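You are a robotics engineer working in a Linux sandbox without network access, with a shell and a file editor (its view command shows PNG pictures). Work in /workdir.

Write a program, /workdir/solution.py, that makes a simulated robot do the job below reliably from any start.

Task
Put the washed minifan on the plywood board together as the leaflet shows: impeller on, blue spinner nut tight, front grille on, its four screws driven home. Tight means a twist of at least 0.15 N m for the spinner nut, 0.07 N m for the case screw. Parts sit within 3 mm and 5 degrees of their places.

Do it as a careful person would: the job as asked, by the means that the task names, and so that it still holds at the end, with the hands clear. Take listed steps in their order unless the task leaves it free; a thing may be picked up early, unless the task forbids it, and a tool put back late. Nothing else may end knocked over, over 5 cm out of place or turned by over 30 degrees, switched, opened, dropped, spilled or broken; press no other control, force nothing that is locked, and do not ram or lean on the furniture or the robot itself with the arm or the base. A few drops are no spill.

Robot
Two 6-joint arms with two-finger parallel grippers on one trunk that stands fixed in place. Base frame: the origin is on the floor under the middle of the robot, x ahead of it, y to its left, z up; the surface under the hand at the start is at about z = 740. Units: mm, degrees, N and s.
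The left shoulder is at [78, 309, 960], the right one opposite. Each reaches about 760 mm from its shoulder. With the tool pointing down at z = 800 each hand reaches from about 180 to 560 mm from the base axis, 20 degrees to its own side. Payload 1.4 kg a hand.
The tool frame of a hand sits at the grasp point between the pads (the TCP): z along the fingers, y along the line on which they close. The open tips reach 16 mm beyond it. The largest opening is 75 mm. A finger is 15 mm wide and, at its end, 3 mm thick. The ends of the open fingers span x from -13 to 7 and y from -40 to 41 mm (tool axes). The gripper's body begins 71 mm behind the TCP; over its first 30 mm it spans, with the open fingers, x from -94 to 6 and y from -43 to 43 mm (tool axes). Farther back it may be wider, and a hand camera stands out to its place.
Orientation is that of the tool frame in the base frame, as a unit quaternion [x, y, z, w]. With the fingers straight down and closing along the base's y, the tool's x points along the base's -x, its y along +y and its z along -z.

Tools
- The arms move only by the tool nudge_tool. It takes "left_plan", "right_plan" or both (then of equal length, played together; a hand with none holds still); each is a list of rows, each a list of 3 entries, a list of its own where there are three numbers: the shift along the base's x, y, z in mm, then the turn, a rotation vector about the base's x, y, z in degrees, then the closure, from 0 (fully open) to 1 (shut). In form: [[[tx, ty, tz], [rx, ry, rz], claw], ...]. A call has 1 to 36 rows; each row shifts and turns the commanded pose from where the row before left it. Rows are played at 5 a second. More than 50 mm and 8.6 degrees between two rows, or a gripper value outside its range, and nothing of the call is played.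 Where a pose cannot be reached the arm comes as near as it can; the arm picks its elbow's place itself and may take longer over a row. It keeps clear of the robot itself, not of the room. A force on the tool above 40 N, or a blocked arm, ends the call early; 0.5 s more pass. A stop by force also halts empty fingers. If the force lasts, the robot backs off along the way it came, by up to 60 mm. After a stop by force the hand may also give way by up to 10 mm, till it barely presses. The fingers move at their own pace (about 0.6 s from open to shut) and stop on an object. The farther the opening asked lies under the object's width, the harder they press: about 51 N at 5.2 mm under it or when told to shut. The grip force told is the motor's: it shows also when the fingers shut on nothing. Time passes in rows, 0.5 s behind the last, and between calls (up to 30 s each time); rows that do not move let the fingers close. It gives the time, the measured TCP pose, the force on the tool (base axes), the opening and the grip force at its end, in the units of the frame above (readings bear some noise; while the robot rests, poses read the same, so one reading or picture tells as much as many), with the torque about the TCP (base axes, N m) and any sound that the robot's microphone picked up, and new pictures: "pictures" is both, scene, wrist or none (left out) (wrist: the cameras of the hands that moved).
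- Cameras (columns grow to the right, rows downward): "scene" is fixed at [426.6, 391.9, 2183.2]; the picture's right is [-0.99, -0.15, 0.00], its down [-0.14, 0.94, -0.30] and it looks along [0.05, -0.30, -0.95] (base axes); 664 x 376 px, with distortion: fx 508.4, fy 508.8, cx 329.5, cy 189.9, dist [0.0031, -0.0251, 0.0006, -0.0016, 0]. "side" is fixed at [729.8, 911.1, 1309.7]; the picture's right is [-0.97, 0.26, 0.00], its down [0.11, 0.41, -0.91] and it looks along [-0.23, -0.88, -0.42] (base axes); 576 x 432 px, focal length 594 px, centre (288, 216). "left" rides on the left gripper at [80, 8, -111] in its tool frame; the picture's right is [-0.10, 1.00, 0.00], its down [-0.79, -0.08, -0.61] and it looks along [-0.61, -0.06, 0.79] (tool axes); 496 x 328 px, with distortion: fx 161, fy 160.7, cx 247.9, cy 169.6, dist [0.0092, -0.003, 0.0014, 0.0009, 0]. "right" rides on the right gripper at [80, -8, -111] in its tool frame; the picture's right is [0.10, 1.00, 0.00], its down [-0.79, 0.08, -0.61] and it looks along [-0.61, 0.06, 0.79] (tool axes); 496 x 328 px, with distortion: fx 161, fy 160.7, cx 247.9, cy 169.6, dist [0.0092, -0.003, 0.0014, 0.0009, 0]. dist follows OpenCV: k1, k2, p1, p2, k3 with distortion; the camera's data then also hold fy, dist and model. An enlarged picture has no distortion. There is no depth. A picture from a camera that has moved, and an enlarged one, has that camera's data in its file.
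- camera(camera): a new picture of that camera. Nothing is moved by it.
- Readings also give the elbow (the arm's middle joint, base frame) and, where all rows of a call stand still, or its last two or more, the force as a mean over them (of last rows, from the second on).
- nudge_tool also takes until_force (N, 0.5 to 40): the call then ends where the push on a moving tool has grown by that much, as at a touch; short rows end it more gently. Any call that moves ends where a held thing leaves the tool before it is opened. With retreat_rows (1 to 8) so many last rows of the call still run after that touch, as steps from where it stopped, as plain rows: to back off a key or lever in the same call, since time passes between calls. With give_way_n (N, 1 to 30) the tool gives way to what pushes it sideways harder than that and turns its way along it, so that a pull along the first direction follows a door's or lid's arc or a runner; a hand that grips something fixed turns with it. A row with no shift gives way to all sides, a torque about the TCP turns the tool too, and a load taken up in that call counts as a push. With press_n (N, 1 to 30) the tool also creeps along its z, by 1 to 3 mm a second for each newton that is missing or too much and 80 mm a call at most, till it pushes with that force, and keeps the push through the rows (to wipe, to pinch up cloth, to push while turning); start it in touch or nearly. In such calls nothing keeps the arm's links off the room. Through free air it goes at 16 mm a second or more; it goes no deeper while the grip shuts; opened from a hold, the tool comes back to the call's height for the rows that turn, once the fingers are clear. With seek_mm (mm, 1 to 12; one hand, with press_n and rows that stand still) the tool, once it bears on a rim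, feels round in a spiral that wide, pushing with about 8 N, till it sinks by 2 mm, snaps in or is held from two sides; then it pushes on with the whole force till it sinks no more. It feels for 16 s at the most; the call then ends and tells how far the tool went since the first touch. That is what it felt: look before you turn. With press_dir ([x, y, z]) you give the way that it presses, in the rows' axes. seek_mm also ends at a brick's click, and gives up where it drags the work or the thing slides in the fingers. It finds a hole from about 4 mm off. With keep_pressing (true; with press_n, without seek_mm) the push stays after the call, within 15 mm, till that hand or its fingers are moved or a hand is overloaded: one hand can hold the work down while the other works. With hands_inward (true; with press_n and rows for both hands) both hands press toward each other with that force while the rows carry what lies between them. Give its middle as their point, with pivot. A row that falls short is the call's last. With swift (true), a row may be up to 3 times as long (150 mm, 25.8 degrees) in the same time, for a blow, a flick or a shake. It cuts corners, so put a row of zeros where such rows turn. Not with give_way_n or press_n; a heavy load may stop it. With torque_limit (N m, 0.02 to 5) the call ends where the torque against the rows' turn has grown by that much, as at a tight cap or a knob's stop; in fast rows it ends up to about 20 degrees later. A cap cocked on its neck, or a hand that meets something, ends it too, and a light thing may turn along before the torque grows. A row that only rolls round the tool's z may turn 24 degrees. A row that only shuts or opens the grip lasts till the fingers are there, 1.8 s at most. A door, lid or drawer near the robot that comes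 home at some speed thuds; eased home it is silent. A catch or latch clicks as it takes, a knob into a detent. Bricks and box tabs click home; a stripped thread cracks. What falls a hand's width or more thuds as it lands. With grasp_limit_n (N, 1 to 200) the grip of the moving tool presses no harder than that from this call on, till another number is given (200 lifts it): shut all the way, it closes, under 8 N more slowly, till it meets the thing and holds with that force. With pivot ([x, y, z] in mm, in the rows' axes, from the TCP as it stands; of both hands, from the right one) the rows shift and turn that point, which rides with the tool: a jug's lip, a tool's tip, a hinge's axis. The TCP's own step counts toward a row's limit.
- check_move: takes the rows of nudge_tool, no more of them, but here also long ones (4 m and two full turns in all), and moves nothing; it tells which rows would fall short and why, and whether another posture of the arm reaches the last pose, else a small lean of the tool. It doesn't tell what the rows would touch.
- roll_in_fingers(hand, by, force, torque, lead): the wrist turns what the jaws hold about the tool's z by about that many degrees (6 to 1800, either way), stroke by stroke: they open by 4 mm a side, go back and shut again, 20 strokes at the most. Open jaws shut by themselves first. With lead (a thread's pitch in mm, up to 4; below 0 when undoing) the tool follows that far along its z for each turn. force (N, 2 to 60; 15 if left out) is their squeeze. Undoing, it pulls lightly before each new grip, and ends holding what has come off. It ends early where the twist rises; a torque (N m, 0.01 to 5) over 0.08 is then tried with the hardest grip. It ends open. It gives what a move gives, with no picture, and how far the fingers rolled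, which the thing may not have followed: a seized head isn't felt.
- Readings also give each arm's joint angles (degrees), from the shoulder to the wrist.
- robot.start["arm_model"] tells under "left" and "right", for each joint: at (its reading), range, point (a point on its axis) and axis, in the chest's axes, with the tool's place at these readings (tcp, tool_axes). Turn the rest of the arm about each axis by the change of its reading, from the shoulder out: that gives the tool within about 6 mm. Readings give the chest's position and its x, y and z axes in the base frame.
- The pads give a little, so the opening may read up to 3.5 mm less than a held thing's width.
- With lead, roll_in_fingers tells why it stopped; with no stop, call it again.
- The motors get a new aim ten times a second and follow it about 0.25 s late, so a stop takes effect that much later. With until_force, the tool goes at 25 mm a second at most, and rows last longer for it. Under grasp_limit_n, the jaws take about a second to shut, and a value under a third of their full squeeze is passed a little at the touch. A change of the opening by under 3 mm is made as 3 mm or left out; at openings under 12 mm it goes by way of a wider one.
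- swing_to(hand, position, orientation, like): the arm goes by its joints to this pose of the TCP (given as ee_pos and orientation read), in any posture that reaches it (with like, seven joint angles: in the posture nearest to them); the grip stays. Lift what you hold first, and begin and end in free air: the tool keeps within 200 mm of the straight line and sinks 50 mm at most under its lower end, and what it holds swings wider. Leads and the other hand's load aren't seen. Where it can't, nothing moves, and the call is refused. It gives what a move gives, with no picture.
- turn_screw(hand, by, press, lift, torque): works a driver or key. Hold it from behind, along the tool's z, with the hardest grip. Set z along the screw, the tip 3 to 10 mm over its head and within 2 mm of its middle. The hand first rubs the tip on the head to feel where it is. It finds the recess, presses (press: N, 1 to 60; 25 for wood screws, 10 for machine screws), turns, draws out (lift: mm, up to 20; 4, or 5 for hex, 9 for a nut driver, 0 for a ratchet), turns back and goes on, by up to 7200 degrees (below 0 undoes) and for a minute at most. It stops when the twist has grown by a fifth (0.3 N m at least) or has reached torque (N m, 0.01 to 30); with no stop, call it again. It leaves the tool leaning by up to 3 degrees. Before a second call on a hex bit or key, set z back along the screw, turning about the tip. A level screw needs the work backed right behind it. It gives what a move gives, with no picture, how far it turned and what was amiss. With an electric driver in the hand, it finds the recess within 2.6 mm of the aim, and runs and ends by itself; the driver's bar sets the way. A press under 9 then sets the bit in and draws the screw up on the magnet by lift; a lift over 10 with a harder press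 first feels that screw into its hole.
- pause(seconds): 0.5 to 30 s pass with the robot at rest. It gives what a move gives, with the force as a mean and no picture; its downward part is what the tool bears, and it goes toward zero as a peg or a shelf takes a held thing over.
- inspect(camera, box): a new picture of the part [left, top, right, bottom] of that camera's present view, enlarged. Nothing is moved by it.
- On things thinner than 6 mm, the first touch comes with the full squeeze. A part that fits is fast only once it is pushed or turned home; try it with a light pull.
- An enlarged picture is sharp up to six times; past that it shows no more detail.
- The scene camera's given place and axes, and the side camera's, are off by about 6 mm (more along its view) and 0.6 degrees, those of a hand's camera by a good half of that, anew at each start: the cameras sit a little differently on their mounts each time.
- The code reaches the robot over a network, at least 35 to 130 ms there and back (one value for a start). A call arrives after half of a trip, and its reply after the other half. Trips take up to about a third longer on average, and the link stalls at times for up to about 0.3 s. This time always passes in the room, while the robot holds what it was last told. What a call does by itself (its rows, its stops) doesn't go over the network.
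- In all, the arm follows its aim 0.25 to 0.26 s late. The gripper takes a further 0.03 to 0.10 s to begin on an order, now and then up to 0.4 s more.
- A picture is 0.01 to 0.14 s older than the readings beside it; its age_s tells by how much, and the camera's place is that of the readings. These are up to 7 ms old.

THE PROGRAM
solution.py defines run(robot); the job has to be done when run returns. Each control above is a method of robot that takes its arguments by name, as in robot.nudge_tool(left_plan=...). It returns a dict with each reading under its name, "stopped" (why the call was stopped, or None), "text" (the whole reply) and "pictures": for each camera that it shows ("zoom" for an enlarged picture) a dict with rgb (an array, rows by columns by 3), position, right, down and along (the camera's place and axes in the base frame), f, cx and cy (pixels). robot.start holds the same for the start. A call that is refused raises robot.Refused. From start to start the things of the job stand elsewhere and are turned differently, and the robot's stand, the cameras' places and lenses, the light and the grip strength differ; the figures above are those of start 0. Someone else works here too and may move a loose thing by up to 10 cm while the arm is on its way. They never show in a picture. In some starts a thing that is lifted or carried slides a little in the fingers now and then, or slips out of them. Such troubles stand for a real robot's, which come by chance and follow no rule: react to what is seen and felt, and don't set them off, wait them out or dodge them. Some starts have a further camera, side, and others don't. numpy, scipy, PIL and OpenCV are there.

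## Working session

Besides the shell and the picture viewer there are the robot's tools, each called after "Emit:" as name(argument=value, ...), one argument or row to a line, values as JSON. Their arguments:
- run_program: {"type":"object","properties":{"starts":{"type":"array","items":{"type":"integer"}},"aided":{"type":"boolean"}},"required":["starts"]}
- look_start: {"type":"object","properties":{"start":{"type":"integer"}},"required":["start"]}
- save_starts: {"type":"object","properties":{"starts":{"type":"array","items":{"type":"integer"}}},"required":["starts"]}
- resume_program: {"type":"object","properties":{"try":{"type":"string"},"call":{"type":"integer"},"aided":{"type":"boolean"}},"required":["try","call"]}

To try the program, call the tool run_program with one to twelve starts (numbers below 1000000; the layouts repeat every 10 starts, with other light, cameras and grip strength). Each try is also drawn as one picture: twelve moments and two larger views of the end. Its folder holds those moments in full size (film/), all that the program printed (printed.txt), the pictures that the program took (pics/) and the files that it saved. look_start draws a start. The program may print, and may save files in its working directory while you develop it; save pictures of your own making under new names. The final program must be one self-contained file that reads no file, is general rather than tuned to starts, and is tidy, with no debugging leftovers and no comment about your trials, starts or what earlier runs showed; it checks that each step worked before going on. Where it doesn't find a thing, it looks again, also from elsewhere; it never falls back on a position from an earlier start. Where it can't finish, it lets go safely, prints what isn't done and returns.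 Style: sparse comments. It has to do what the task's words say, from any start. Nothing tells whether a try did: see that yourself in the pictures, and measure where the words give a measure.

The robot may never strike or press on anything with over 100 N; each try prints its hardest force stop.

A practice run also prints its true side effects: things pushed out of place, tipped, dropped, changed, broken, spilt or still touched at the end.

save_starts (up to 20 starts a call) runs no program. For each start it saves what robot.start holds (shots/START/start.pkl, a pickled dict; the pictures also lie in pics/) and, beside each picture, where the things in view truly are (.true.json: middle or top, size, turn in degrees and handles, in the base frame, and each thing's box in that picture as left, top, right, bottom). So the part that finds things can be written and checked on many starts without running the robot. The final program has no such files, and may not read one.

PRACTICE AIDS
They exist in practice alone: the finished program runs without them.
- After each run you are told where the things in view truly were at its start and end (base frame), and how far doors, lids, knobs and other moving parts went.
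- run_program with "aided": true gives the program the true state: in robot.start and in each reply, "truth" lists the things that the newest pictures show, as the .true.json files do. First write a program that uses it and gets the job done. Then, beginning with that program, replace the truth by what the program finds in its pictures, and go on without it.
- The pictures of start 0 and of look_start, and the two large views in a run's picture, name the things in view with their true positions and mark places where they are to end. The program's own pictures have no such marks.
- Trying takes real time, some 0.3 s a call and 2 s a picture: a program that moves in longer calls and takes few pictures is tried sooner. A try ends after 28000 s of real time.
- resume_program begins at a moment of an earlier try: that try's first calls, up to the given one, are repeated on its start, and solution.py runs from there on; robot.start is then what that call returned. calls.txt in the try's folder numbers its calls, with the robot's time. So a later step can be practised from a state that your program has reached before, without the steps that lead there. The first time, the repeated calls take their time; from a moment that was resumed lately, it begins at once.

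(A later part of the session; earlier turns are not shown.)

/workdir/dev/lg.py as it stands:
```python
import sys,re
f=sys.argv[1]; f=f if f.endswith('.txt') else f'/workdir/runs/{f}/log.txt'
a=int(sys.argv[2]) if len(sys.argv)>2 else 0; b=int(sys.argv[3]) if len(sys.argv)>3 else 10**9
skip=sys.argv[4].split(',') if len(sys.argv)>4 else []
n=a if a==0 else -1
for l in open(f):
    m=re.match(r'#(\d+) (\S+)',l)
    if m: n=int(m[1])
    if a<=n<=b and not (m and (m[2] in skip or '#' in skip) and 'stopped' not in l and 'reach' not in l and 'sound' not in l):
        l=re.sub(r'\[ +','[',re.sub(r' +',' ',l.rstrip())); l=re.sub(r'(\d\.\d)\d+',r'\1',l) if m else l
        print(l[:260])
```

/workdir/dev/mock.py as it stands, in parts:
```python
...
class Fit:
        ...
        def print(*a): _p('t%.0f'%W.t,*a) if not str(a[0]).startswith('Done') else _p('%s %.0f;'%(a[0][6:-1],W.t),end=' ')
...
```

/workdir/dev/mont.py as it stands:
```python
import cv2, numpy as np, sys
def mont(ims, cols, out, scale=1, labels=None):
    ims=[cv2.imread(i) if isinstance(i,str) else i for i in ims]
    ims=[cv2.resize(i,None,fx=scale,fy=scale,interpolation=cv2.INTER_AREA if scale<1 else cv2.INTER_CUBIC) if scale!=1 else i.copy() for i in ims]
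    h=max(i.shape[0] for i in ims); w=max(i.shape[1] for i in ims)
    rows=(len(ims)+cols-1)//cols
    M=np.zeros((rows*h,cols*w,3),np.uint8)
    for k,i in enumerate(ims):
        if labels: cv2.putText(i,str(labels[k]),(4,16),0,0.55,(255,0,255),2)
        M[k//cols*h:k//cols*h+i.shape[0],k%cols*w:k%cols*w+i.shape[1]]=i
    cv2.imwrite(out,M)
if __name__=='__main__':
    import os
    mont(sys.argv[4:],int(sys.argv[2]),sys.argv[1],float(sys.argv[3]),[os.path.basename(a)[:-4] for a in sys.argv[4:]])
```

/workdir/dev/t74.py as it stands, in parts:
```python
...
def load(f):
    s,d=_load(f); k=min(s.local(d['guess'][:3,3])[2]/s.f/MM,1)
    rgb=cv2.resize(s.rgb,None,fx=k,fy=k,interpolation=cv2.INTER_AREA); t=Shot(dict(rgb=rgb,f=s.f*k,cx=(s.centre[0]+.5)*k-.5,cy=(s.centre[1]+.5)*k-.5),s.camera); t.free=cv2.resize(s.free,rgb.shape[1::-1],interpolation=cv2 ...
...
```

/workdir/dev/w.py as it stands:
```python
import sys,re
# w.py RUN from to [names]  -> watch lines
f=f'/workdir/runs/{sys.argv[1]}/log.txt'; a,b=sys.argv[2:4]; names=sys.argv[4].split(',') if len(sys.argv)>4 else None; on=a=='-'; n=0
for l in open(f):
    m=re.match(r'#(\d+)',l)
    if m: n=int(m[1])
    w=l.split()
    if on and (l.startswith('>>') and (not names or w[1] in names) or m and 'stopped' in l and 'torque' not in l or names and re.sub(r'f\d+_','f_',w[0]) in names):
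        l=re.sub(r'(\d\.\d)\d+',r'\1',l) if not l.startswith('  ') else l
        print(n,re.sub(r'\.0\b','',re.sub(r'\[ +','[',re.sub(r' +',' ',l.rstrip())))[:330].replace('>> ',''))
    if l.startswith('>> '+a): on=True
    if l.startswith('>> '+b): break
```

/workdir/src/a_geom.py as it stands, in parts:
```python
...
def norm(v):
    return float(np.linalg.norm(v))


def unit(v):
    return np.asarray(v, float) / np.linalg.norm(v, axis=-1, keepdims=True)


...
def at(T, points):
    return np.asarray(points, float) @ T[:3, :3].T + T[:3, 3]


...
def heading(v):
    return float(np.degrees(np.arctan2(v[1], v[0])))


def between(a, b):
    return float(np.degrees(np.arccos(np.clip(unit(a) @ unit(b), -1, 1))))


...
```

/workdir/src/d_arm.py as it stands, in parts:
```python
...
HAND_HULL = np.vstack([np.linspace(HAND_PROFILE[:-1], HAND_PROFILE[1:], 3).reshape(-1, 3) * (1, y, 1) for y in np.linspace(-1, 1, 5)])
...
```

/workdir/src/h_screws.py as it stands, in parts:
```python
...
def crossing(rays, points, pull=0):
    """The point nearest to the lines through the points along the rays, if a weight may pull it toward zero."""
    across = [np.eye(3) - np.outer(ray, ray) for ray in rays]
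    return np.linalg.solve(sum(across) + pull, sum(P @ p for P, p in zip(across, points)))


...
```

```bash
cd /workdir; cat src/c_parts.py; ls runs/037_start24 | grep -v pkl; ls runs/037_start24/film
```

```text
# ---------------------------------------------------------------- the parts
# Each part's frame has z up and its origin on the axis.

HOLES = 76.1 * np.array([[-1, 1, 0], [1, 1, 0], [1, -1, 0], [-1, -1, 0]])
HOLDERS = np.array([[174, -126, -70], [220, -126, -70], [174, -76, -70], [220, -76, -70.0]])
TABLE, BOARD, RIM_HEIGHT = 740.0, 14.0, 87.0
BOARD_SIZE = np.array([740, 330])
SCREW, STANDING = 18.5, 11.6


def posts(o):
    """The board's posts and the bosses in them, in the cage's frame."""
    clear = lambda p: in_sight(o.eye, p, 0 * Z, 100, -60, 12)
    for hole in HOLES:
        o.flanks(hole, 16, -30, -80, 8, "dark", keep=clear)
        o.ring(hole - 85 * Z, 16, 16, "dark", side=1, keep=clear, weight=0.5)


def cage(o):
    """Origin at the height of the rim's top."""
    off_bosses = lambda p: np.linalg.norm(p[:, None, :2] - HOLES[:, :2], axis=2).min(1) > 18
    outside = lambda p: (np.hypot(p[:, 0], p[:, 1]) > 99) & in_sight(o.eye, p, 0 * Z, 93, -60, 0)
    o.ring((0, 0, 0), 80, 90, "yellow", side=1, hole=True)
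    o.ring((0, 0, 0), 80, 90, "light", side=-1, hole=True)
    o.ring((0, 0, 0), 92, 100, "yellow", side=-1, keep=off_bosses)
    o.ring((0, 0, 0), 92, 100, "light", side=1, keep=off_bosses)
    o.ring((0, 0, -8), 91, 60, "yellow", side=1, keep=off_bosses, weight=0.5)
    o.ring((0, 0, -8), 80, 50, "yellow", side=-1, hole=True, weight=0.5)
    for hole in HOLES:
        o.ring(hole - 0.6 * Z, 2.2, 8, "light", hole=True)
        o.ring(hole - 1.5 * Z, 12, 20, "yellow", side=-1, keep=outside)
        o.ring(hole - 1.5 * Z, 12, 20, "light", side=1, keep=outside, weight=0.5)
        o.flanks(hole, 12, -4, -14, 3, "yellow", keep=outside)
    posts(o)


def holders(o):
    """The pegs in which the screws stand, in the cage's frame."""
    for top in HOLDERS:
        o.flanks(top, 9, top[2] - 2, top[2] - 14, 6, "dark")
        o.ring(top - 17 * Z, 9, 20, "dark", side=1)
        o.ring(top, 9, 20, "dark", side=-1, keep=lambda p: in_sight(o.eye, p, top, 5.5, top[2] + 5, top[2] + 12))


def grille(o):
    """Origin where the cage has its own once the grille is on."""
    clear = lambda p: in_sight(o.eye, p, 0 * Z, 98, 3, 14) & (np.hypot(p[:, 0], p[:, 1]) > 101)
    past_knob = lambda p: in_sight(o.eye, p, 0 * Z, 23, 16, 33)
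    o.ring((0, 0, 15), 79.8, 90, "yellow", hole=True, keep=past_knob)
    o.ring((0, 0, 15), 94, 90, "yellow", keep=past_knob, signed=False, weight=0.5)
    o.ring((0, 0, 10), 99, 90, "yellow", side=1, slope=1, keep=past_knob, signed=False, weight=0.5)
    o.ring((0, 0, 32.3), 17, 24, "yellow", hole=True)
    o.ring((0, 0, 32.3), 4.7, 10, "blue")
    for hole in HOLES:
        o.ring(hole + 5 * Z, 2.9, 10, "light", hole=True, side=-1, keep=clear)
        o.ring(hole + 3 * Z, 26, 36, "yellow", side=-1, keep=clear, weight=2)
        o.ring(hole - 2 * Z, 26, 36, "yellow", side=1, keep=clear, weight=2)


def ear(o):
    """One of the grille's ears, with the origin moved under its hole and x pointing outward."""
    axis = -norm(HOLES[0]) * X
    clear = lambda p: in_sight(o.eye, p, axis, 97, 3, 15) & (np.linalg.norm((p - axis)[:, :2], axis=1) > 101)
    o.ring(5 * Z, 2.9, 24, "light", hole=True, side=-1, keep=clear, weight=2)
    o.ring(6 * Z, 3.9, 24, "light", hole=True, side=1, keep=clear)
    o.ring(6 * Z, 23, 72, "yellow", side=-1, slope=1, keep=clear, signed=False)
    o.ring(3 * Z, 26, 72, "yellow", side=1, slope=1, keep=clear, signed=False)
    o.ring(-2 * Z, 26, 72, "yellow", side=1, keep=clear, signed=False)
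    o.ring(axis + 15 * Z, 79.8, 200, "yellow", hole=True, weight=0.5)


def impeller(o):
    """Origin under the hub."""
    o.ring((0, 0, 30), 4.3, 24, "light", hole=True, weight=2)
    o.ring((0, 0, 28.5), 16.2, 40, "light", side=1, signed=False)
    o.ring((0, 0, 28.5), 16.2, 40, "light", side=-1, signed=False, weight=0.5)
    o.flanks(0 * Z, 16.2, 17, 27, 8, "light", signed=False, weight=0.5)


def nut(o):
    """Origin under the nut."""
    o.ring((0, 0, 19), 12, 36, "blue", side=-1, slope=-2)
    o.ring((0, 0, 19), 12, 36, "light", side=1, signed=False, weight=0.3)
    o.flanks(0 * Z, 13.8, 3, 13, 10, "blue")
    o.ring((0, 0, 2.2), 13.8, 36, "blue", side=1)


def head(o):
    """A screw has its origin in its tip."""
    o.ring(SCREW * Z, 2.85, 24, "light", hole=True)
    o.ring(SCREW * Z, 3.65, 24, "light", side=1)
    o.ring((SCREW - 1) * Z, 4.4, 24, "white", side=-1, weight=0.5)


def head_on_ear(o):
    head(o)
    o.ring((SCREW - 1) * Z, 4.45, 32, "white")


def shank(o, radius, tone, end):
    past_head = lambda p: in_sight(o.eye, p, 0 * Z, 4.8, SCREW - 5, SCREW)
    o.flanks(0 * Z, radius, 1.5, SCREW - 7, 14, tone, keep=past_head)
    o.band(*end, tone, -Z, keep=past_head)


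def screw_over_ear(o):
    shank(o, 2.5, "white", (1, 2.5, 24))
    o.ring(SCREW * Z, 2.85, 24, "light", hole=True, weight=0.5)


def fallen_screw(o):
    """Lying, its sides mirror the wood, and only a narrower core looks grey."""
    if unit(o.eye)[2] > 0.8:
        shank(o, 2.5, "metal", (0.3, 2, 16))
        o.ring((SCREW - 1) * Z, 4.4, 24, "metal", side=-1)
        o.ring(SCREW * Z, 2.85, 16, "light", hole=True, weight=0.5)
    else:
        shank(o, 1.5, "metal", (0.3, 1.6, 10))
        o.flanks(0 * Z, 3.3, SCREW - 4, SCREW - 1.2, 4, "metal")
        o.band(SCREW - 0.8, 4.2, 16, "metal", Z)


def screw_in_holder(o):
    top = SCREW - STANDING
    head(o)
    o.flanks(0 * Z, 2.5, top + 1, top + 4, 4, "white")
    o.flanks(0 * Z, 9, top - 2.4, top - 14.4, 10, "dark")
    o.ring((top - 17) * Z, 9, 24, "dark", side=1)
    o.ring(top * Z, 9, 24, "dark", side=-1, keep=lambda p: in_sight(o.eye, p, 0 * Z, 5.5, SCREW - 6, SCREW + 1))


def driver_tip(o):
    """Origin in the tip, z toward the handle."""
    off_handle = lambda p: in_sight(o.eye, p, 0 * Z, 14, 103, 190)
    o.flanks(0 * Z, 2.9, 4, 13, 8, "dark", upper=3)
    o.band(14, 3, 8, "dark", Z)
    o.flanks(0 * Z, 3, 16, 98, 20, "light", signed=False, weight=0.5, keep=off_handle)
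    o.flanks(0 * Z, 13.2, 106, 123, 8, "orange")
    o.band(126.2, 13, 24, "orange", Z)


def screwdriver(o):
    driver_tip(o)
    o.flanks(0 * Z, 13.8, 129, 148, 8, "dark", upper=16.6)
    o.flanks(0 * Z, 16.9, 152, 186, 8, "dark")
    o.flanks(0 * Z, 16.6, 191, 196, 4, "orange", upper=15.6)
    o.band(189.5, 16, 24, "orange", -Z)


# A finger's edges as the hand's camera sees them: x, distance from the pad's plane, z (tool axes).
FINGER_BACK = np.array([[6, 3.15, 13], [6, 6, -3], [6, 7.4, -11], [6, 11.7, -22], [6, 18.75, -38]])
FINGER_FACE = np.array([[-4.6, -0.1, 15], [-18.2, 0.2, 2], [-26.7, 0.7, -8], [-38, 1.5, -20], [-53.8, 3, -34]])


def open_fingers(o):
    for sign in (1, -1):
        place = lambda p: (np.asarray(p) + (0, 37.5, 0)) * (1, sign, 1)
        for edge, out in ((FINGER_BACK, sign * Y), (FINGER_FACE, -sign * Y)):
            for a, b in zip(edge, edge[1:]):
                o.line(place(a + 0.1 * (b - a)), place(b + 0.1 * (a - b)), 8, out, "dark")
        o.line(place((3, -0.1, 15)), place((-3.7, -0.1, 15)), 6, -sign * Y, "dark")
        o.line(place((6, 1.1, 15.5)), place((6, 1.9, 15.5)), 4, Z, "dark")


def gripper_hulls(gap):
    """Convex pieces that cover the gripper, in tool axes."""
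    tip = [[8, -1, 17], [8, 4, 17], [-6, -1, 17], [8, 9, -11], [8, -1, -11], [-31, -0.5, -11]]
    root = [[8, 9, -11], [8, -1, -11], [-31, -0.5, -11], [8, 30, -58], [8, 30, -72], [8, -1, -72], [-80, 2, -58]]
    body = [[x, sign * y, z] for x in (-96, 14) for sign in (1, -1) for y, z in ((50, -66), (62, -110))]
    return [(np.array(piece) + (0, gap / 2, 0)) * (1, sign, 1) for piece in (tip, root) for sign in (1, -1)] + [np.array(body)]
calls.txt
film
film.png
log.txt
pics
printed.txt
solution.py
00_0s.png
01_25s.png
02_65s.png
03_87s.png
04_119s.png
05_169s.png
06_211s.png
07_294s.png
08_362s.png
09_455s.png
10_625s.png
11_674s.png
```

```bash
cd /workdir; grep -h "robot's body\|stopped in" runs/037_start*/log.txt | grep -v torque | sed 's/.*stopped in/stopped in/' | cut -c1-260 | sort | uniq -c | sort -rn | head -30; grep -l "robot's body" runs/*/log.txt; cat runs/037_start24/printed.txt | tail -20
```

```text
      2 stopped in row 2 (right hand): the force on the tool passed its limit at 55 N (the readings are from after the stop) (hand on the robot's body); the commanded pose is now the measured one
      1 stopped in row 7 (right hand): the force on the tool passed its limit at 67 N (the readings are from after the stop) (hand on the robot's body); the commanded pose is now the measured one
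      1 stopped in row 6 (right hand): the force on the tool passed its limit at 53 N (the readings are from after the stop) (hand on the robot's body); the commanded pose is now the measured one
      1 stopped in row 6 (right hand): the force on the tool passed its limit at 46 N (the readings are from after the stop); the commanded pose is now the measured one
      1 stopped in row 6 (right hand): the force on the tool passed its limit at 43 N (the readings are from after the stop) (hand on the robot's body); the commanded pose is now the measured one
      1 stopped in row 5 (right hand): the held thing left the tool; the commanded pose is now the measured one
      1 stopped in row 3 (right hand): the force on the tool passed its limit at 54 N (the readings are from after the stop) (hand on the robot's body); the commanded pose is now the measured one
      1 stopped in row 3 (right hand): the force on the tool passed its limit at 49 N (the readings are from after the stop) (hand on the robot's body); the commanded pose is now the measured one
      1 stopped in row 2 (right hand): the force on the tool passed its limit at 70 N (the readings are from after the stop) (hand on the robot's body); the commanded pose is now the measured one
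      1 stopped in row 2 (right hand): the force on the tool passed its limit at 69 N (the readings are from after the stop) (hand on the robot's body); the commanded pose is now the measured one
      1 stopped in row 2 (right hand): the force on the tool passed its limit at 61 N (the readings are from after the stop) (hand on the robot's body); the commanded pose is now the measured one
      1 stopped in row 2 (right hand): the force on the tool passed its limit at 50 N (the readings are from after the stop) (hand on the robot's body); the commanded pose is now the measured one
      1 stopped in row 2 (right hand): the force on the tool passed its limit at 49 N (the readings are from after the stop) (hand on the robot's body); the commanded pose is now the measured one
      1 stopped in row 2 (right hand): the force on the tool passed its limit at 48 N (the readings are from after the stop) (hand on the robot's body); the commanded pose is now the measured one
      1 #622 travel t776.0 r at [275.66 -34.32 -13.56] err [0. 0. 0.] [ 0. -0.  0.] F [-1.   0.4  1. ] M [0.03, 0.03, 0.01] gap 58.0 0.0 out of reach right hand out of reach, approached as far as the arm can: row 26 (row 26: the arm would meet the robot's body; short 
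      1 #344 settle t502.4 r at [ 224.54 -130.78  -41.98] err [0. 0. 0.] [ 0. -0.  0.] F [-0.1 -0.5  1.1] M [0.02, 0.0, -0.01] gap 21.8 0.1 out of reach right hand out of reach, approached as far as the arm can: row 1 (row 1: the arm would meet the robot's body; short
      1 #343 settle t501.5 r at [ 224.54 -130.78  -41.98] err [0. 0. 0.] [ 0. -0.  0.] F [ 1.4 -0.6  0.4] M [0.02, 0.0, -0.02] gap 21.8 0.0 out of reach right hand out of reach, approached as far as the arm can: row 1 (row 1: the arm would meet the robot's body; short
      1 #341 settle t499.8 r at [ 224.54 -130.78  -41.98] err [0. 0. 0.] [ 0. -0.  0.] F [ 0.3 -0.3  0.8] M [-0.02, -0.01, -0.01] gap 21.8 0.1 out of reach right hand out of reach, approached as far as the arm can: row 1 (row 1: the arm would meet the robot's body; sh
      1 #340 settle t499.0 r at [ 224.54 -130.78  -41.98] err [0. 0. 0.] [ 0. -0.  0.] F [0.1 0.5 2.1] M [-0.01, 0.03, -0.01] gap 21.8 0.0 out of reach right hand out of reach, approached as far as the arm can: row 1 (row 1: the arm would meet the robot's body; short 
      1    check 651 10 right hand would fall short: row 9, 10 (row 9: the arm would meet the robot's body; short by 24.0 mm and 0.0 degrees; no clear posture reaches the last pose from here; it
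      1    check 597 9 right hand would fall short: row 8, 9 (row 8: the arm would meet the robot's body; short by 39.0 mm and 0.0 degrees; no clear posture reaches the last pose from here; it 
      1    check 596 10 right hand would fall short: row 9, 10 (row 9: the arm would meet the robot's body; short by 35.0 mm and 0.0 degrees; no clear posture reaches the last pose from here; it
      1    check 595 9 right hand would fall short: row 8, 9 (row 8: the arm would meet the robot's body; short by 39.0 mm and 0.0 degrees; no clear posture reaches the last pose from here; it 
      1    check 594 9 right hand would fall short: row 8, 9 (row 8: the arm would meet the robot's body; short by 47.0 mm and 0.0 degrees; no clear posture reaches the last pose from here; it 
      1    check 593 10 right hand would fall short: row 9, 10 (row 9: the arm would meet the robot's body; short by 48.0 mm and 0.0 degrees; no clear posture reaches the last pose from here)
      1    check 591 8 right hand would fall short: row 7, 8 (row 7: the arm would meet the robot's body; short by 23.0 mm and 0.0 degrees; no clear posture reaches the last pose from here; it 
      1    check 590 7 right hand would fall short: row 7 (row 7: the arm would meet the robot's body; short by 26.0 mm and 0.0 degrees; no clear posture reaches the last pose from here; it doe
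      1    check 589 11 right hand would fall short: row 10, 11 (row 10: the arm would meet the robot's body; short by 29.0 mm and 0.0 degrees; no clear posture reaches the last pose from here)
      1    check 587 10 right hand would fall short: row 9, 10 (row 9: the arm would meet the robot's body; short by 48.0 mm and 0.0 degrees; no clear posture reaches the last pose from here)
      1    check 539 8 right hand would fall short: row 7, 8 (row 7: the arm would meet the robot's body; short by 39.0 mm and 0.0 degrees; no clear posture reaches the last pose from here; it 
runs/008_start0/log.txt
runs/010_start7/log.txt
runs/025_start5/log.txt
runs/032_start10/log.txt
runs/033_start0/log.txt
runs/037_start20/log.txt
runs/037_start21/log.txt
runs/037_start24/log.txt
runs/037_start25/log.txt
runs/037_start26/log.txt
runs/037_start28/log.txt
runs/037_start30/log.txt
Done: board in reach.
Done: impeller on.
Done: spinner nut tight.
Done: grille on.
Not done: screws in (the screw was not found).
Not done: screws driven home.
Done: left hand empty.
Done: left hand clear.
Done: right hand empty.
Done: board back.
Done: screwdriver back.
Done: right hand clear.
```

View /workdir/runs/037_start24/film.png

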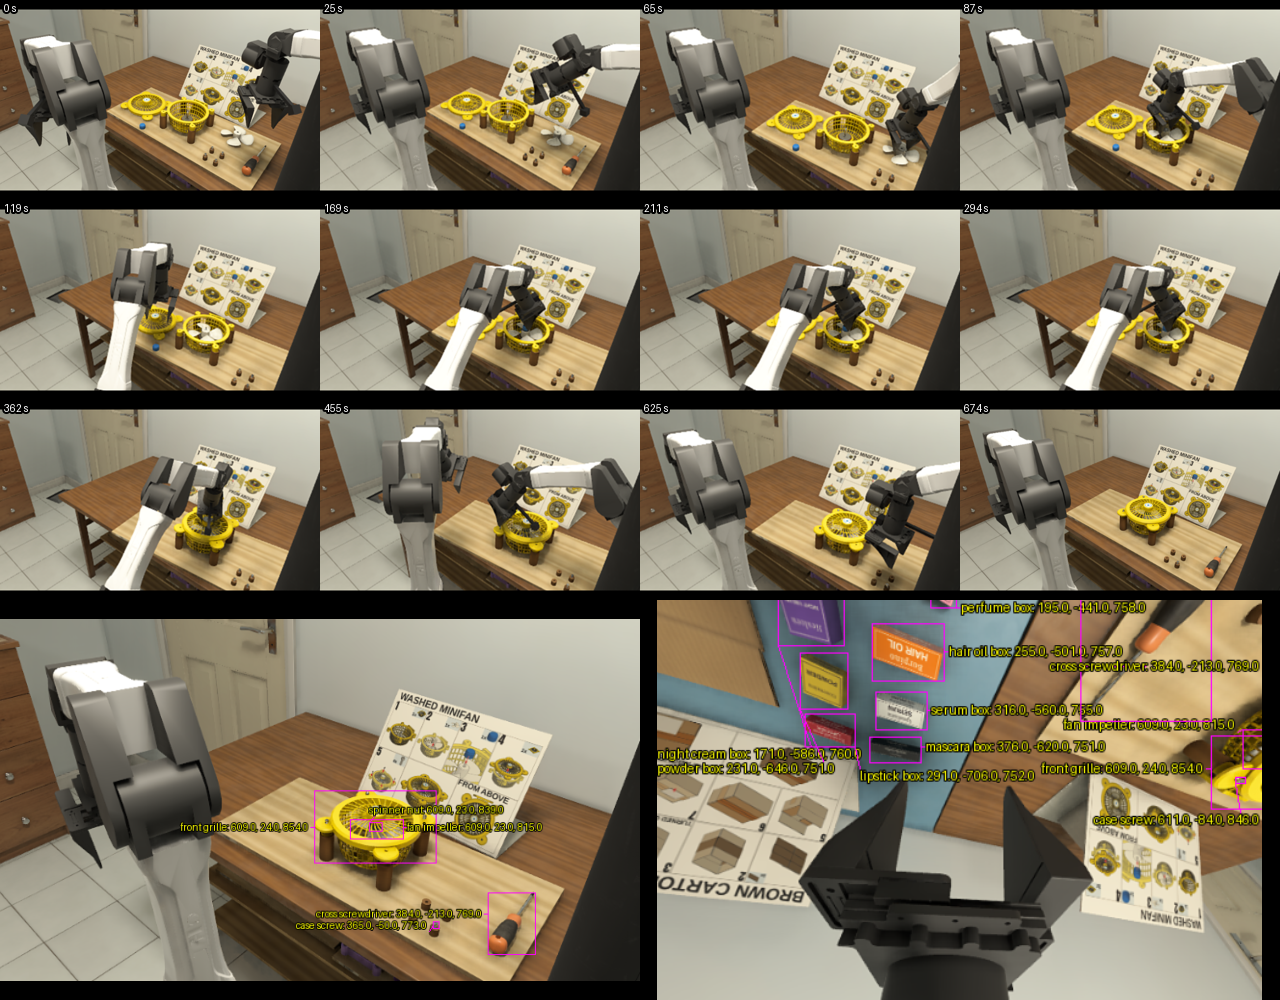

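```bash
cd /workdir; ls shots | head -30; cat > dev/t80.py <<'E'
import pickle,numpy as np,cv2,sys
ims=[]
for s in (0,6,12,2,10,14,11,3):
    d=pickle.load(open(f'shots/{s}/start.pkl','rb'))
    for cam in ('scene',):
        p=d['pictures'][cam]; im=np.ascontiguousarray(p['rgb'][...,::-1]).astype(np.uint8)
        im=cv2.resize(im,(664,376)); ims.append(im); print(s,cam,np.round(p['position']),p['rgb'].shape)
cv2.imwrite('v/a.png',np.vstack([np.hstack(ims[i:i+2]) for i in range(0,8,2)]))
E
python3 dev/t80.py
```

```text
0
1
10
11
12
13
14
15
16
17
18
19
2
3
4
5
6
7
8
9
0 scene [ 427.  392. 2183.] (376, 664, 3)
6 scene [ 186.  120. 1801.] (376, 664, 3)
12 scene [ 316.   79. 1820.] (376, 664, 3)
2 scene [ 663. -369. 1670.] (376, 664, 3)
10 scene [ 894.  807. 1130.] (376, 664, 3)
14 scene [ 636. 1013. 1180.] (376, 664, 3)
11 scene [ 702.  894. 1215.] (376, 664, 3)
3 scene [ 495. -937. 1241.] (376, 664, 3)
```

View /workdir/v/a.png

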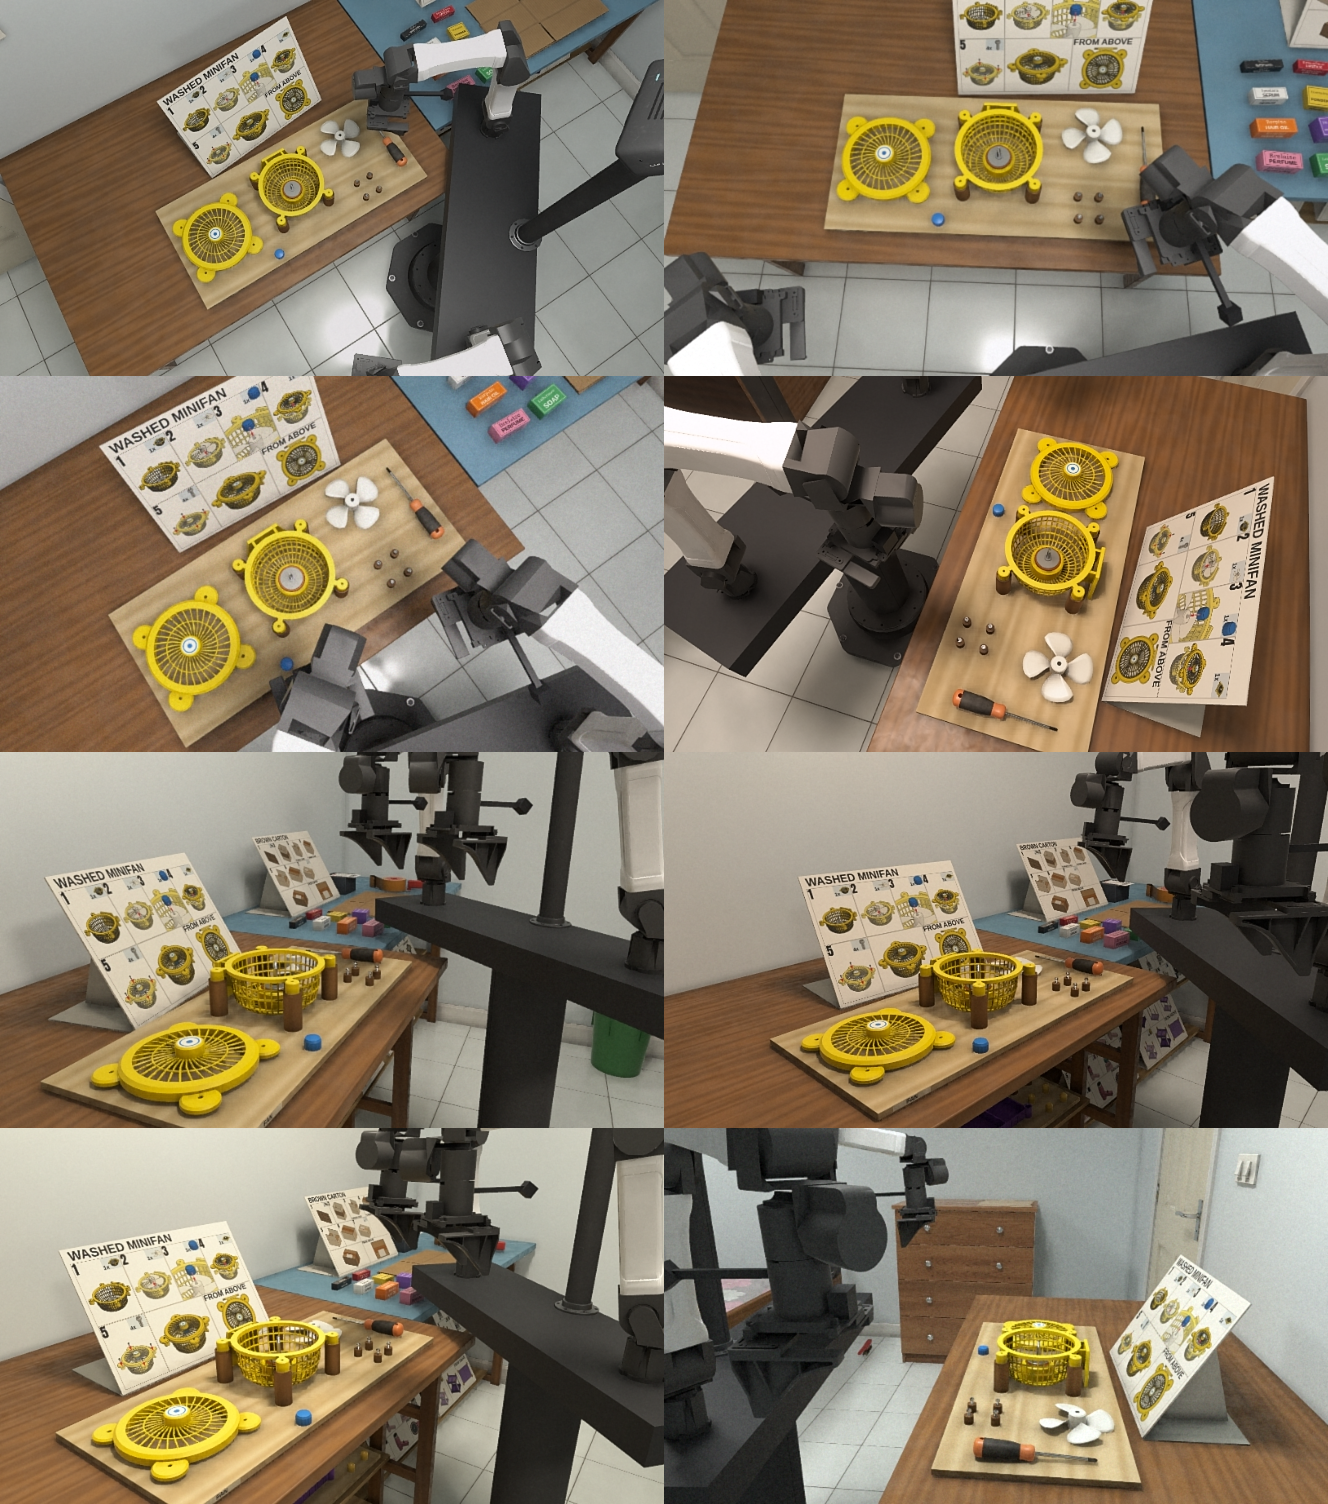

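```bash
cd /workdir; cat > dev/t81.py <<'E'
import pickle,numpy as np,cv2,sys,glob
exec(open('dev/vz.py').read())
def ray(s,u,v):
    p=pickle.load(open(f'shots/{s}/start.pkl','rb'))['pictures']['scene']
    d=np.array(p['along'])+np.array(p['right'])*(u-p['cx'])/p['f']+np.array(p['down'])*(v-p['cy'])/p['f']
    return unit(d),np.array(p['position'])
for obs in ([(0,457,84),(6,633,312),(10,376,146),(11,413,137),(14,466,156)],[(10,376,173),(11,413,167),(14,466,190),(2,82,299)]):
    r,p=zip(*[ray(*o) for o in obs]); c=crossing(r,p); print(c,[round(norm(np.cross(a,c-b)),1) for a,b in zip(r,p)])
for f in ('f099','f101','f102','f108'):
    d=pickle.load(open(glob.glob(f'runs/037_start24/{f}_*')[0],'rb')); m=d['meta']; T=m['hand']
    print(f,T[:3,3],'lean',between(T[:3,2],-Z),heading(T[:3,2]),'cam',(T@m['mount'])[:3,3],'hull min x',at(T,HAND_HULL)[np.argmin(at(T,HAND_HULL)[:,0])], m['bias'])
E
cat dev/vz.py | head -20; python3 dev/t81.py
```

```text
import sys,json,pickle,glob,os,time
sys.path.insert(0,'/workdir/dev')
from mont import mont
for f in sorted(glob.glob('/workdir/src/*.py')): exec(compile(open(f).read(),f,'exec'))
np.set_printoptions(precision=2,suppress=True,linewidth=170)
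def overlay(shot,items,s=1.5,gamma=1):
    im=np.ascontiguousarray((255*(shot.rgb[...,::-1]/255)**gamma).astype(np.uint8)); im[shot.free==0]//=2
    im=cv2.resize(im,None,fx=s,fy=s,interpolation=cv2.INTER_CUBIC)
    for (model,T),col in zip(items,[(255,0,255),(255,255,0),(0,0,255)]):
        for u,v in (Edges(shot,model,T).pixel+.5)*s-.5: cv2.circle(im,(int(u*16),int(v*16)),14,col,-1,cv2.LINE_AA,4)
    return im
def marks(shot,model,T,s=3,gamma=1,crop=None,tone=None):
    im=np.ascontiguousarray((255*(shot.rgb[...,::-1]/255)**gamma).astype(np.uint8))
    if tone: im=cv2.cvtColor(cv2.normalize(shot.tone(tone),None,0,255,cv2.NORM_MINMAX).astype(np.uint8),cv2.COLOR_GRAY2BGR)
    im[shot.free==0]//=2
    im=cv2.resize(im,None,fx=s,fy=s,interpolation=cv2.INTER_CUBIC); e=Edges(shot,model,T)
    if len(e.points)<1: return im
    a,f,g=e.nearest(shot,2)
    for (u,v),k,w in zip((e.pixel+.5)*s-.5,f,a): cv2.circle(im,(int(u*16),int(v*16)),20,(0,0,255) if not k else (0,200,0) if abs(w)<.8 else (255,0,255),-1,cv2.LINE_AA,4)
    if crop is not None:
[ 172.19 -421.99  860.29] [16.4, 16.4, 4.4, 4.6, 11.3]
[ 157.93 -430.96  770.19] [10.6, 6.5, 21.2, 21.6]
f099 [ 251.95 -121.01  802.67] lean 25.633833695095305 42.626163461905165 cam [ 166.95 -207.47  869.37] hull min x [ 132.08 -201.19  866.28] [ 0.4   0.9  -0.4  -6.44  0.11  2.49  0.51  0.31  2.61]
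f101 [ 251.43 -121.76  801.26] lean 25.189128789646766 42.35998531380578 cam [ 167.16 -208.18  868.93] hull min x [ 132.24 -202.17  865.86] [ 0.4   0.9  -0.4  -6.44  0.11  2.49  0.51  0.31  2.61]
f102 [ 251.93 -121.21  802.59] lean 25.714849308874157 41.809297218287966 cam [ 167.12 -207.93  869.19] hull min x [ 132.22 -201.98  865.77] [ 0.4   0.9  -0.4  -6.44  0.11  2.49  0.51  0.31  2.61]
f108 [ 257.28 -117.32  790.84] lean 26.356405064321258 88.50550374025735 cam [ 259.38 -239.39  855.98] hull min x [ 206.3  -151.94  851.16] [ 0.4   0.9  -0.4  -6.44  0.11  2.49  0.51  0.31  2.61]
```

```bash
cd /workdir; grep -n "stopped in\|out of reach" runs/037_start*/log.txt | grep -v "torque\|start24" | sed 's/ \+/ /g' | cut -c1-420; grep -c "   check" runs/037_start*/log.txt
```

```text
runs/037_start22/log.txt:650:#568 travel t698.4 r at [321.33 1.13 -18.17] err [0. 0. 0.] [-0. -0. 0.] F [-3. 0.1 -0.5] M [-0.01, -0.02, 0.0] gap 0.0 45.0 stopped in row 5 (right hand): the held thing left the tool; the commanded pose is now the measured one stopped in row 5 (right hand): the held thing left the tool; the commanded pose is now the measured one
runs/037_start26/log.txt:376:#340 settle t499.0 r at [ 224.54 -130.78 -41.98] err [0. 0. 0.] [ 0. -0. 0.] F [0.1 0.5 2.1] M [-0.01, 0.03, -0.01] gap 21.8 0.0 out of reach right hand out of reach, approached as far as the arm can: row 1 (row 1: the arm would meet the robot's body; short by 4.0 mm and 0.0 degrees)
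runs/037_start26/log.txt:377:#341 settle t499.8 r at [ 224.54 -130.78 -41.98] err [0. 0. 0.] [ 0. -0. 0.] F [ 0.3 -0.3 0.8] M [-0.02, -0.01, -0.01] gap 21.8 0.1 out of reach right hand out of reach, approached as far as the arm can: row 1 (row 1: the arm would meet the robot's body; short by 4.0 mm and 0.0 degrees)
runs/037_start26/log.txt:379:#343 settle t501.5 r at [ 224.54 -130.78 -41.98] err [0. 0. 0.] [ 0. -0. 0.] F [ 1.4 -0.6 0.4] M [0.02, 0.0, -0.02] gap 21.8 0.0 out of reach right hand out of reach, approached as far as the arm can: row 1 (row 1: the arm would meet the robot's body; short by 3.0 mm and 0.0 degrees)
runs/037_start26/log.txt:380:#344 settle t502.4 r at [ 224.54 -130.78 -41.98] err [0. 0. 0.] [ 0. -0. 0.] F [-0.1 -0.5 1.1] M [0.02, 0.0, -0.01] gap 21.8 0.1 out of reach right hand out of reach, approached as far as the arm can: row 1 (row 1: the arm would meet the robot's body; short by 4.0 mm and 0.0 degrees)
runs/037_start28/log.txt:625:#523 lay t645.9 r at [277.18 -26.74 -68.26] err [0. 0. 0.] [0. 0. 0.] F [-2.4 2.2 3.6] M [0.02, 0.03, 0.02] gap 32.7 52.8 stopped in row 6 (right hand): the force on the tool passed its limit at 46 N (the readings are from after the stop); the commanded pose is now the measured one stops so far: 1, the hardest at 46 N | stopped in row 6 (right hand): the force on the tool passed its limit
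runs/037_start30/log.txt:722:#622 travel t776.0 r at [275.66 -34.32 -13.56] err [0. 0. 0.] [ 0. -0. 0.] F [-1. 0.4 1. ] M [0.03, 0.03, 0.01] gap 58.0 0.0 out of reach right hand out of reach, approached as far as the arm can: row 26 (row 26: the arm would meet the robot's body; short by 19.0 mm and 0.0 degrees)
runs/037_start20/log.txt:15
runs/037_start21/log.txt:9
runs/037_start22/log.txt:0
runs/037_start23/log.txt:0
runs/037_start24/log.txt:0
runs/037_start25/log.txt:7
runs/037_start26/log.txt:0
runs/037_start27/log.txt:0
runs/037_start28/log.txt:12
runs/037_start29/log.txt:0
runs/037_start30/log.txt:20
runs/037_start33/log.txt:0
```

```bash
cd /workdir; python3 dev/w.py 037_start30 - return_board slide_board,put_impeller,put_nut,put_grille,take,search,lay,set_in,landed,stand_screw,DROPPED,find_heads,put_screws,aim,drive_screws,return_driver | cut -c1-230; echo; python3 dev/lg.py 037_start30 585 630 | cut -c1-200
```

```text
33 slide_board t56 [112.9 -20.5 0. ] [516. -85.9 841] -134.8 [('motor cag', [([517, -92, 797], -135, 0)])]
51 slide_board t84 [12.1 -12.1 0. ] [507.1 -83.7 841] -135.5 [('motor cag', [([509, -90, 797], -136, 0)])]
57 search t92 impeller [411.3 -287.8 774.3] on board [211.2 78.7 -66.5] 16.2 [('fan impel', [([409, -286, 769], -135, 0)])]
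67 take t102 impeller True 29.8 [7 -0 32.9]
84 put_impeller t128 call 84
100 search t152 spinner nut [502.3 99.8 763.2] on board [-126.3 -135.6 -77.7] -177.7 [('spinner n', [([500, 101, 763], -136, 0)])]
109 take t162 spinner nut True 26.4 [9.5 0 20]
221 put_nut t362 call 223
228 search t368 grille [688.1 91.1 774] on board [-254 3.2 -65.8] -75.7 [('front gri', [([686, 90, 773], -136, 0)])]
240 take t382 grille True 40.9 [18.7 0 29.2]
265 put_grille t421 call 265
276 take t437 screw True 7.6 [10.8 -0 24.4]
289 landed [-0.6 0.1 1.7 ] [-4.5 -1.2 3.3] [(array([-0.7, -7.4, 7. ]), -143, 0)]
304 landed [-0.5 -0.6 0.2] [-4.1 -1.7 1.6] [(array([-0.7, -8.8, 6. ]), -143, 0)]
306 set_in t475 True [-76.1 76.1] [-0.1 -0 0.5] [-2.3 -0.9 0.2] [(array([-0.7, -8.8, 6. ]), -144, 1)]
311 stand_screw t484 True [([611, -86, 846], -144, 0)]
322 take t497 screw True 7.6 [9 0.1 27.9]
344 set_in t520 True [-76.1 -76.1] [0.8 -0.4 -0.7] [-1.8 -0.9 2. ] [(array([0.5, -9.3, 5. ]), -136, 0)]
349 stand_screw t528 True [([504, 22, 846], -136, 0)]
359 take t539 screw True 7.8 [9 0.1 25.9 ]
363 DROPPED screw [174.2 -38.5 23] [('case scre', [([504, 22, 846], -136, 0), ([354, -176, 763], -142, 0), ([258, -150, 773], -136, 0)])]
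363 set_in t543 False [76.1 76.1] [95.1 -113.8 -0] [0.7 -0.2 -1. ] []
369 lay t549 screw
369 stand_screw t549 False []
382 take t559 screw True 7.6 [9. 0.1 27.1]
398 set_in t579 True [76.1 76.1] [-0.7 -1.6 -0] [-0.4 0. 0.9] [(array([-0.2, -7.5, 6. ]), 169, 1)]
403 stand_screw t588 True [([501, -192, 846], 158, 0)]
408 take t592 screw False 21.8 None
413 take t596 screw False 21.8 None
419 search t601 screw [352.7 -176 763.4 ] on board [171.7 -40.3 -77.5] -2.3 [('case scre', [([503, 24, 846], -136, 0), ([354, -176, 763], -142, 0), ([501, -192, 846], 158, 0)])]
428 take t611 screw True 7.6 [8.1 0 27.4]
444 set_in t628 True [76.1 -76.1] [0.2 0.7 -0.5 ] [-1.4 -2. 7.6] [(array([-1.1, -8.7, 5. ]), -132, 0)]
449 stand_screw t636 True [([396, -84, 846], -132, 0)]
466 find_heads t648 [(array([0.2, -0.6, 14.5 ]), [([611, -86, 846], -143, 0)]), (array([0.9, -0.8, 14.1]), [([502, -192, 846], 157, 0)]), (array([0.8, -1, 14.5 ]), [([396, -84, 846], -132, 0)]), (array([-1.2, -1.6 , 13.6 ]), [([50
483 take t662 screw True 7.6 [8.8 0 29.3]
502 set_in t680 True [-76.1 -76.1] [-0.5 0.2 -0.4] [1.3 0.3 5.7] [(array([-0.2, -7.3, 5. ]), -134, 0)]
507 stand_screw t687 True [([503, 22, 846], -134, 0)]
524 find_heads t699 [(array([-1.2, -0.8 , 14.2]), [([610, -86, 846], -143, 0)]), (array([-0.6, -1, 13.9]), [([502, -192, 846], 157, 0)]), (array([-0.7, -1.1 , 14.2]), [([395, -84, 846], -132, 0)]), (array([-1.9, -1.8, 13.8]), [([5
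532 take t704 screw False 16.2 None
549 find_heads t716 [(array([-1.2 , -0.5, 14]), [([610, -86, 846], -143, 0)]), (array([-0.4, -1. , 14]), [([502, -192, 846], 157, 0)]), (array([-0.5, -0.9, 14.3 ]), [([395, -84, 846], -132, 0)]), (array([-2.2, -1.5, 13.4]), [([503
557 take t721 screw False 16.2 None
574 find_heads t733 [(array([-0.7, -0.7 , 14.3 ]), [([610, -86, 846], -143, 0)]), (array([-0.2, -1.1, 14.3]), [([502, -192, 846], 157, 0)]), (array([-0.3, -0.9, 14.6]), [([395, -84, 846], -132, 0)]), (array([-1.6 , -1.2, 13.9 ]), 
574 put_screws t733 call 580
585 search t740 screwdriver [271 -315.2 761.3] on board [327.3 2.6 -79.3] 134.3 [('cross scr', [([271, -313, 769], -45, 0)])]
606 take t753 screwdriver True 32.9 [-157.7 -0.9 17.3]
614 lay t763 screwdriver
619 search t769 screwdriver [323.1 -295.7 764.6] on board [276.4 24.9 -75.8] 134 [('cross scr', [([326, -296, 769], -45, 0)])]
630 take t787 screwdriver True 32.9 [137.9 0 72.4]
639 lay t798 screwdriver
644 search t807 screwdriver [322.7 -295.8 764.3] on board [276.7 24.7 -76.2] 134.8 [('cross scr', [([326, -296, 769], -44, 0)])]
660 take t820 screwdriver True 32.5 [-156 0.2 13.6]
668 lay t830 screwdriver
673 search t836 screwdriver [272.7 -316.5 761] on board [327 4.8 -79.6 ] 133.5 [('cross scr', [([274, -315, 769], -46, 0)])]
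673 return_driver t836 call 674
693 slide_board t864 [-107.3 36.4 -0. ] [607.8 -45.6 840.7] -141.1 [('motor cag', [([610, -52, 797], -141, 0)])]

#585 travel t740.0 r at [294.9 -23.6 86.1] err [-0.8 -3.1 -0. ] [-0.3 -0.0 -0.1] F [2.2 0.2 0.4] M [-0.0, -0.0, 0.0] gap 75.0 0.0
 f234_screwdriver score 0.33 n 112 off [-0.34 6.05 0.43 2.42 0.05 -0.11] 0.1s
 f235_screwdriver score 0.62 n 140 off [4.35 -1.71 -0.49 0.29 -0.33 -0. ] 0.1s
>> search t740 screwdriver [271.04 -315.21 761.35] on board [327.37 2.65 -79.34] 134.31417768933963 [('cross scr', [([271.0, -313.0, 769.0], -45.0, 0)])]
 check 587 10 right hand would fall short: row 9, 10 (row 9: the arm would meet the robot's body; short by 48.0 mm and 0.0 degrees; no clear posture reaches the last pose from here)
 check 589 11 right hand would fall short: row 10, 11 (row 10: the arm would meet the robot's body; short by 29.0 mm and 0.0 degrees; no clear posture reaches the last pose from here)
 check 590 7 right hand would fall short: row 7 (row 7: the arm would meet the robot's body; short by 26.0 mm and 0.0 degrees; no clear posture reaches the last pose from here; it doe
 check 591 8 right hand would fall short: row 7, 8 (row 7: the arm would meet the robot's body; short by 23.0 mm and 0.0 degrees; no clear posture reaches the last pose from here; it
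 check 593 10 right hand would fall short: row 9, 10 (row 9: the arm would meet the robot's body; short by 48.0 mm and 0.0 degrees; no clear posture reaches the last pose from here)
 check 594 9 right hand would fall short: row 8, 9 (row 8: the arm would meet the robot's body; short by 47.0 mm and 0.0 degrees; no clear posture reaches the last pose from here; it
 check 595 9 right hand would fall short: row 8, 9 (row 8: the arm would meet the robot's body; short by 39.0 mm and 0.0 degrees; no clear posture reaches the last pose from here; it
 check 596 10 right hand would fall short: row 9, 10 (row 9: the arm would meet the robot's body; short by 35.0 mm and 0.0 degrees; no clear posture reaches the last pose from here; it
 check 597 9 right hand would fall short: row 8, 9 (row 8: the arm would meet the robot's body; short by 39.0 mm and 0.0 degrees; no clear posture reaches the last pose from here; it
#600 travel t746.5 r at [325.5 -52.6 -38.3] err [1.3 1.3 0.2] [0.0 -0.1 0.2] F [-0.2 0. 1.6] M [0.0, 0.0, 0.0] gap 58.0 0.0
 f236_screwdriver score 0.70 n 134 off [2.28 1.14 -2.19 0.08 -0.31 -0.02] 0.1s
#602 take t748.8 r at [326.2 -52.0 -70.9] err [0.3 2.8 4.2] [0.0 0.4 0.3 ] F [3.1 -0.1 22.2] M [-0.4, 0.4, 0.1] gap 57.9 0.1
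#603 settle t749.7 r at [325.7 -51.3 -69.6] err [1.1 2.6 1.3 ] [0.1 0.0 0.3 ] F [0.8 0.4 -0.9] M [0.0, -0.0, -0.0] gap 58.0 0.0
 f237_screwdriver score 0.70 n 98 off [-0.67 0.22 0.09 0.05 -0.24 -0.02] 0.1s
#605 take t751.5 r at [325.6 -50.7 -69.4] err [1.6 2.3 1.5 ] [0.1 -0.0 0.3 ] F [-0.4 0.3 0.6] M [0.0, 0.0, 0.0] gap 32.9 34.5
#606 take t753.4 r at [321.7 -51.3 -44.2] err [2.5 3. 0.2] [0.1 -0.0 0.1 ] F [0.1 0.3 -2.6] M [0.0, 0.0, 0.0] gap 32.9 34.2
>> take t753 screwdriver True 32.9 [-157.76 -0.96 17.35]
#607 travel t755.2 r at [276.5 -26.7 -40.3 ] err [-1.4 -0.6 0.6] [0.2 0.0 0.2] F [-0.6 -1.2 -0.4] M [0.0, 0.0, 0.0] gap 32.9 34.4
 f238_screwdriver score 0.66 n 84 off [3.82 7.2 0.86 2.78 -1.18 -0.09] 0.1s
>> in_hand screwdriver True [-156.62 -8.15 21.12] [0.99 0.05 -0.09]
#609 settle t756.5 r at [274.7 -24.8 -54.3] err [1.1 -0.0 -0.8] [-0.0 -0. -0.6] F [-0.8 -0.8 0.7] M [0.0, 0.0, 0.0] gap 32.9 34.5
#610 settle t757.3 r at [275.5 -26.2 -53.4] err [-0.4 0.3 0.0] [-0.0 0.1 0.2] F [1.6 -1.1 -1.5] M [0.0, 0.0, 0.0] gap 32.9 34.3
#611 lay t759.2 r at [276.3 -26.6 -67.4] err [-1.3 0.1 1.0] [-0.0 0.1 0.4] F [0.2 0.2 -0.5] M [0.0, 0.0, -0.0] gap 32.9 34.1
#612 release t760.0 r at [276.2 -26.8 -68.0] err [-0.1 0.2 0.4] [0.1 -0.0 0.2] F [-0.3 -0.2 0. ] M [0.0, 0.0, -0.0] gap 32.9 34.0
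#613 release t761.1 r at [276.3 -26.7 -67.9] err [-0.1 0.1 0.5] [0.1 -0.0 0.2] F [0. -0.2 -0.5] M [0.0, -0.0, 0.0] gap 57.8 0.1
#614 release t763.0 r at [276.5 -28.8 -22.8] err [-1.4 1.0 0.1] [-0.1 0.0 0.5] F [0.3 -0.4 -1.9] M [0.0, -0.0, -0.0] gap 57.8 0.1
>> lay t763 screwdriver
#616 travel t766.8 r at [238.5 -49. 168.9] err [0.1 -0.5 1.3] [0.2 -0.1 -0.1] F [-0.9 -0.4 -0.4] M [0.0, 0.0, -0.0] gap 74.8 0.2
#619 travel t769.2 r at [279.1 -35.9 82.1] err [2.7 -0.7 -3.7] [0.0 0.0 0.1] F [-0.7 0.9 -0.4] M [0.0, 0.0, 0.0] gap 74.8 0.0
 f240_screwdriver score 0.24 n 140 off [0.26 -4.12 0.68 -2.14 0.06 0.09] 0.1s
 f241_screwdriver score 0.70 n 138 off [0.96 -4.41 3.23 -1.17 -0.29 0.06] 0.1s
>> search t769 screwdriver [323.14 -295.71 764.69] on board [276.41 24.95 -75.86] 134.07807227783186 [('cross scr', [([326.0, -296.0, 769.0], -45.0, 0)])]
#622 travel t776.0 r at [275.6 -34.3 -13.5] err [0. 0. 0.] [0. -0. 0.] F [-1. 0.4 1. ] M [0.0, 0.0, 0.0] gap 58.0 0.0 out of reach right hand out of reach, approached as far as the arm can: row 26 (ro
#623 travel t777.1 r at [248.4 -5.8 6.1] err [-0.5 -1.5 -0.4] [-0.5 -0.0 -0.0] F [-1.5 -0.4 -0.3] M [0.0, -0.0, -0.0] gap 58.0 0.1
#624 travel t780.5 r at [276.4 -32.3 -32.4] err [-0.8 0.5 2.8] [0.1 0.1 -0.0] F [-0.7 -0.2 1.2] M [-0.0, 0.0, 0.0] gap 58.0 0.0
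 f242_screwdriver score 0.78 n 118 off [5.74 -2.65 1.03 -0.73 -0.16 0.02] 0.1s
#626 take t782.8 r at [274.1 -28.4 -69.7] err [3.7 -1.6 5.8] [-1.0 -0.8 0.0] F [-4.9 3.7 11.8] M [0.1, 0.1, 0.0] gap 58.0 0.1
#627 settle t783.6 r at [274.4 -30.0 -68. ] err [2.5 -0.8 1.7] [-0.3 -0.1 0.1] F [1.3 0.4 -2. ] M [0.0, -0.0, 0.0] gap 58.0 0.0
 f243_screwdriver score 0.73 n 112 off [0.21 0.21 0.84 -0.15 -0.18 -0.01] 0.1s
#629 take t785.4 r at [274.1 -31.1 -68.2 ] err [1.9 0.1 1.5] [-0.0 0.1 0.2] F [-0.2 -0.1 -0.1] M [0.0, -0.0, 0.0] gap 32.9 50.7
#630 take t787.2 r at [274.0 -29.7 -42.8] err [1.1 -1.0 0.3] [0.0 0.1 -0.0] F [-0.1 0.7 -1.9] M [-0.0, 0.0, -0.0] gap 32.9 51.6
>> take t787 screwdriver True 32.9 [137.94 0.04 72.43]
```

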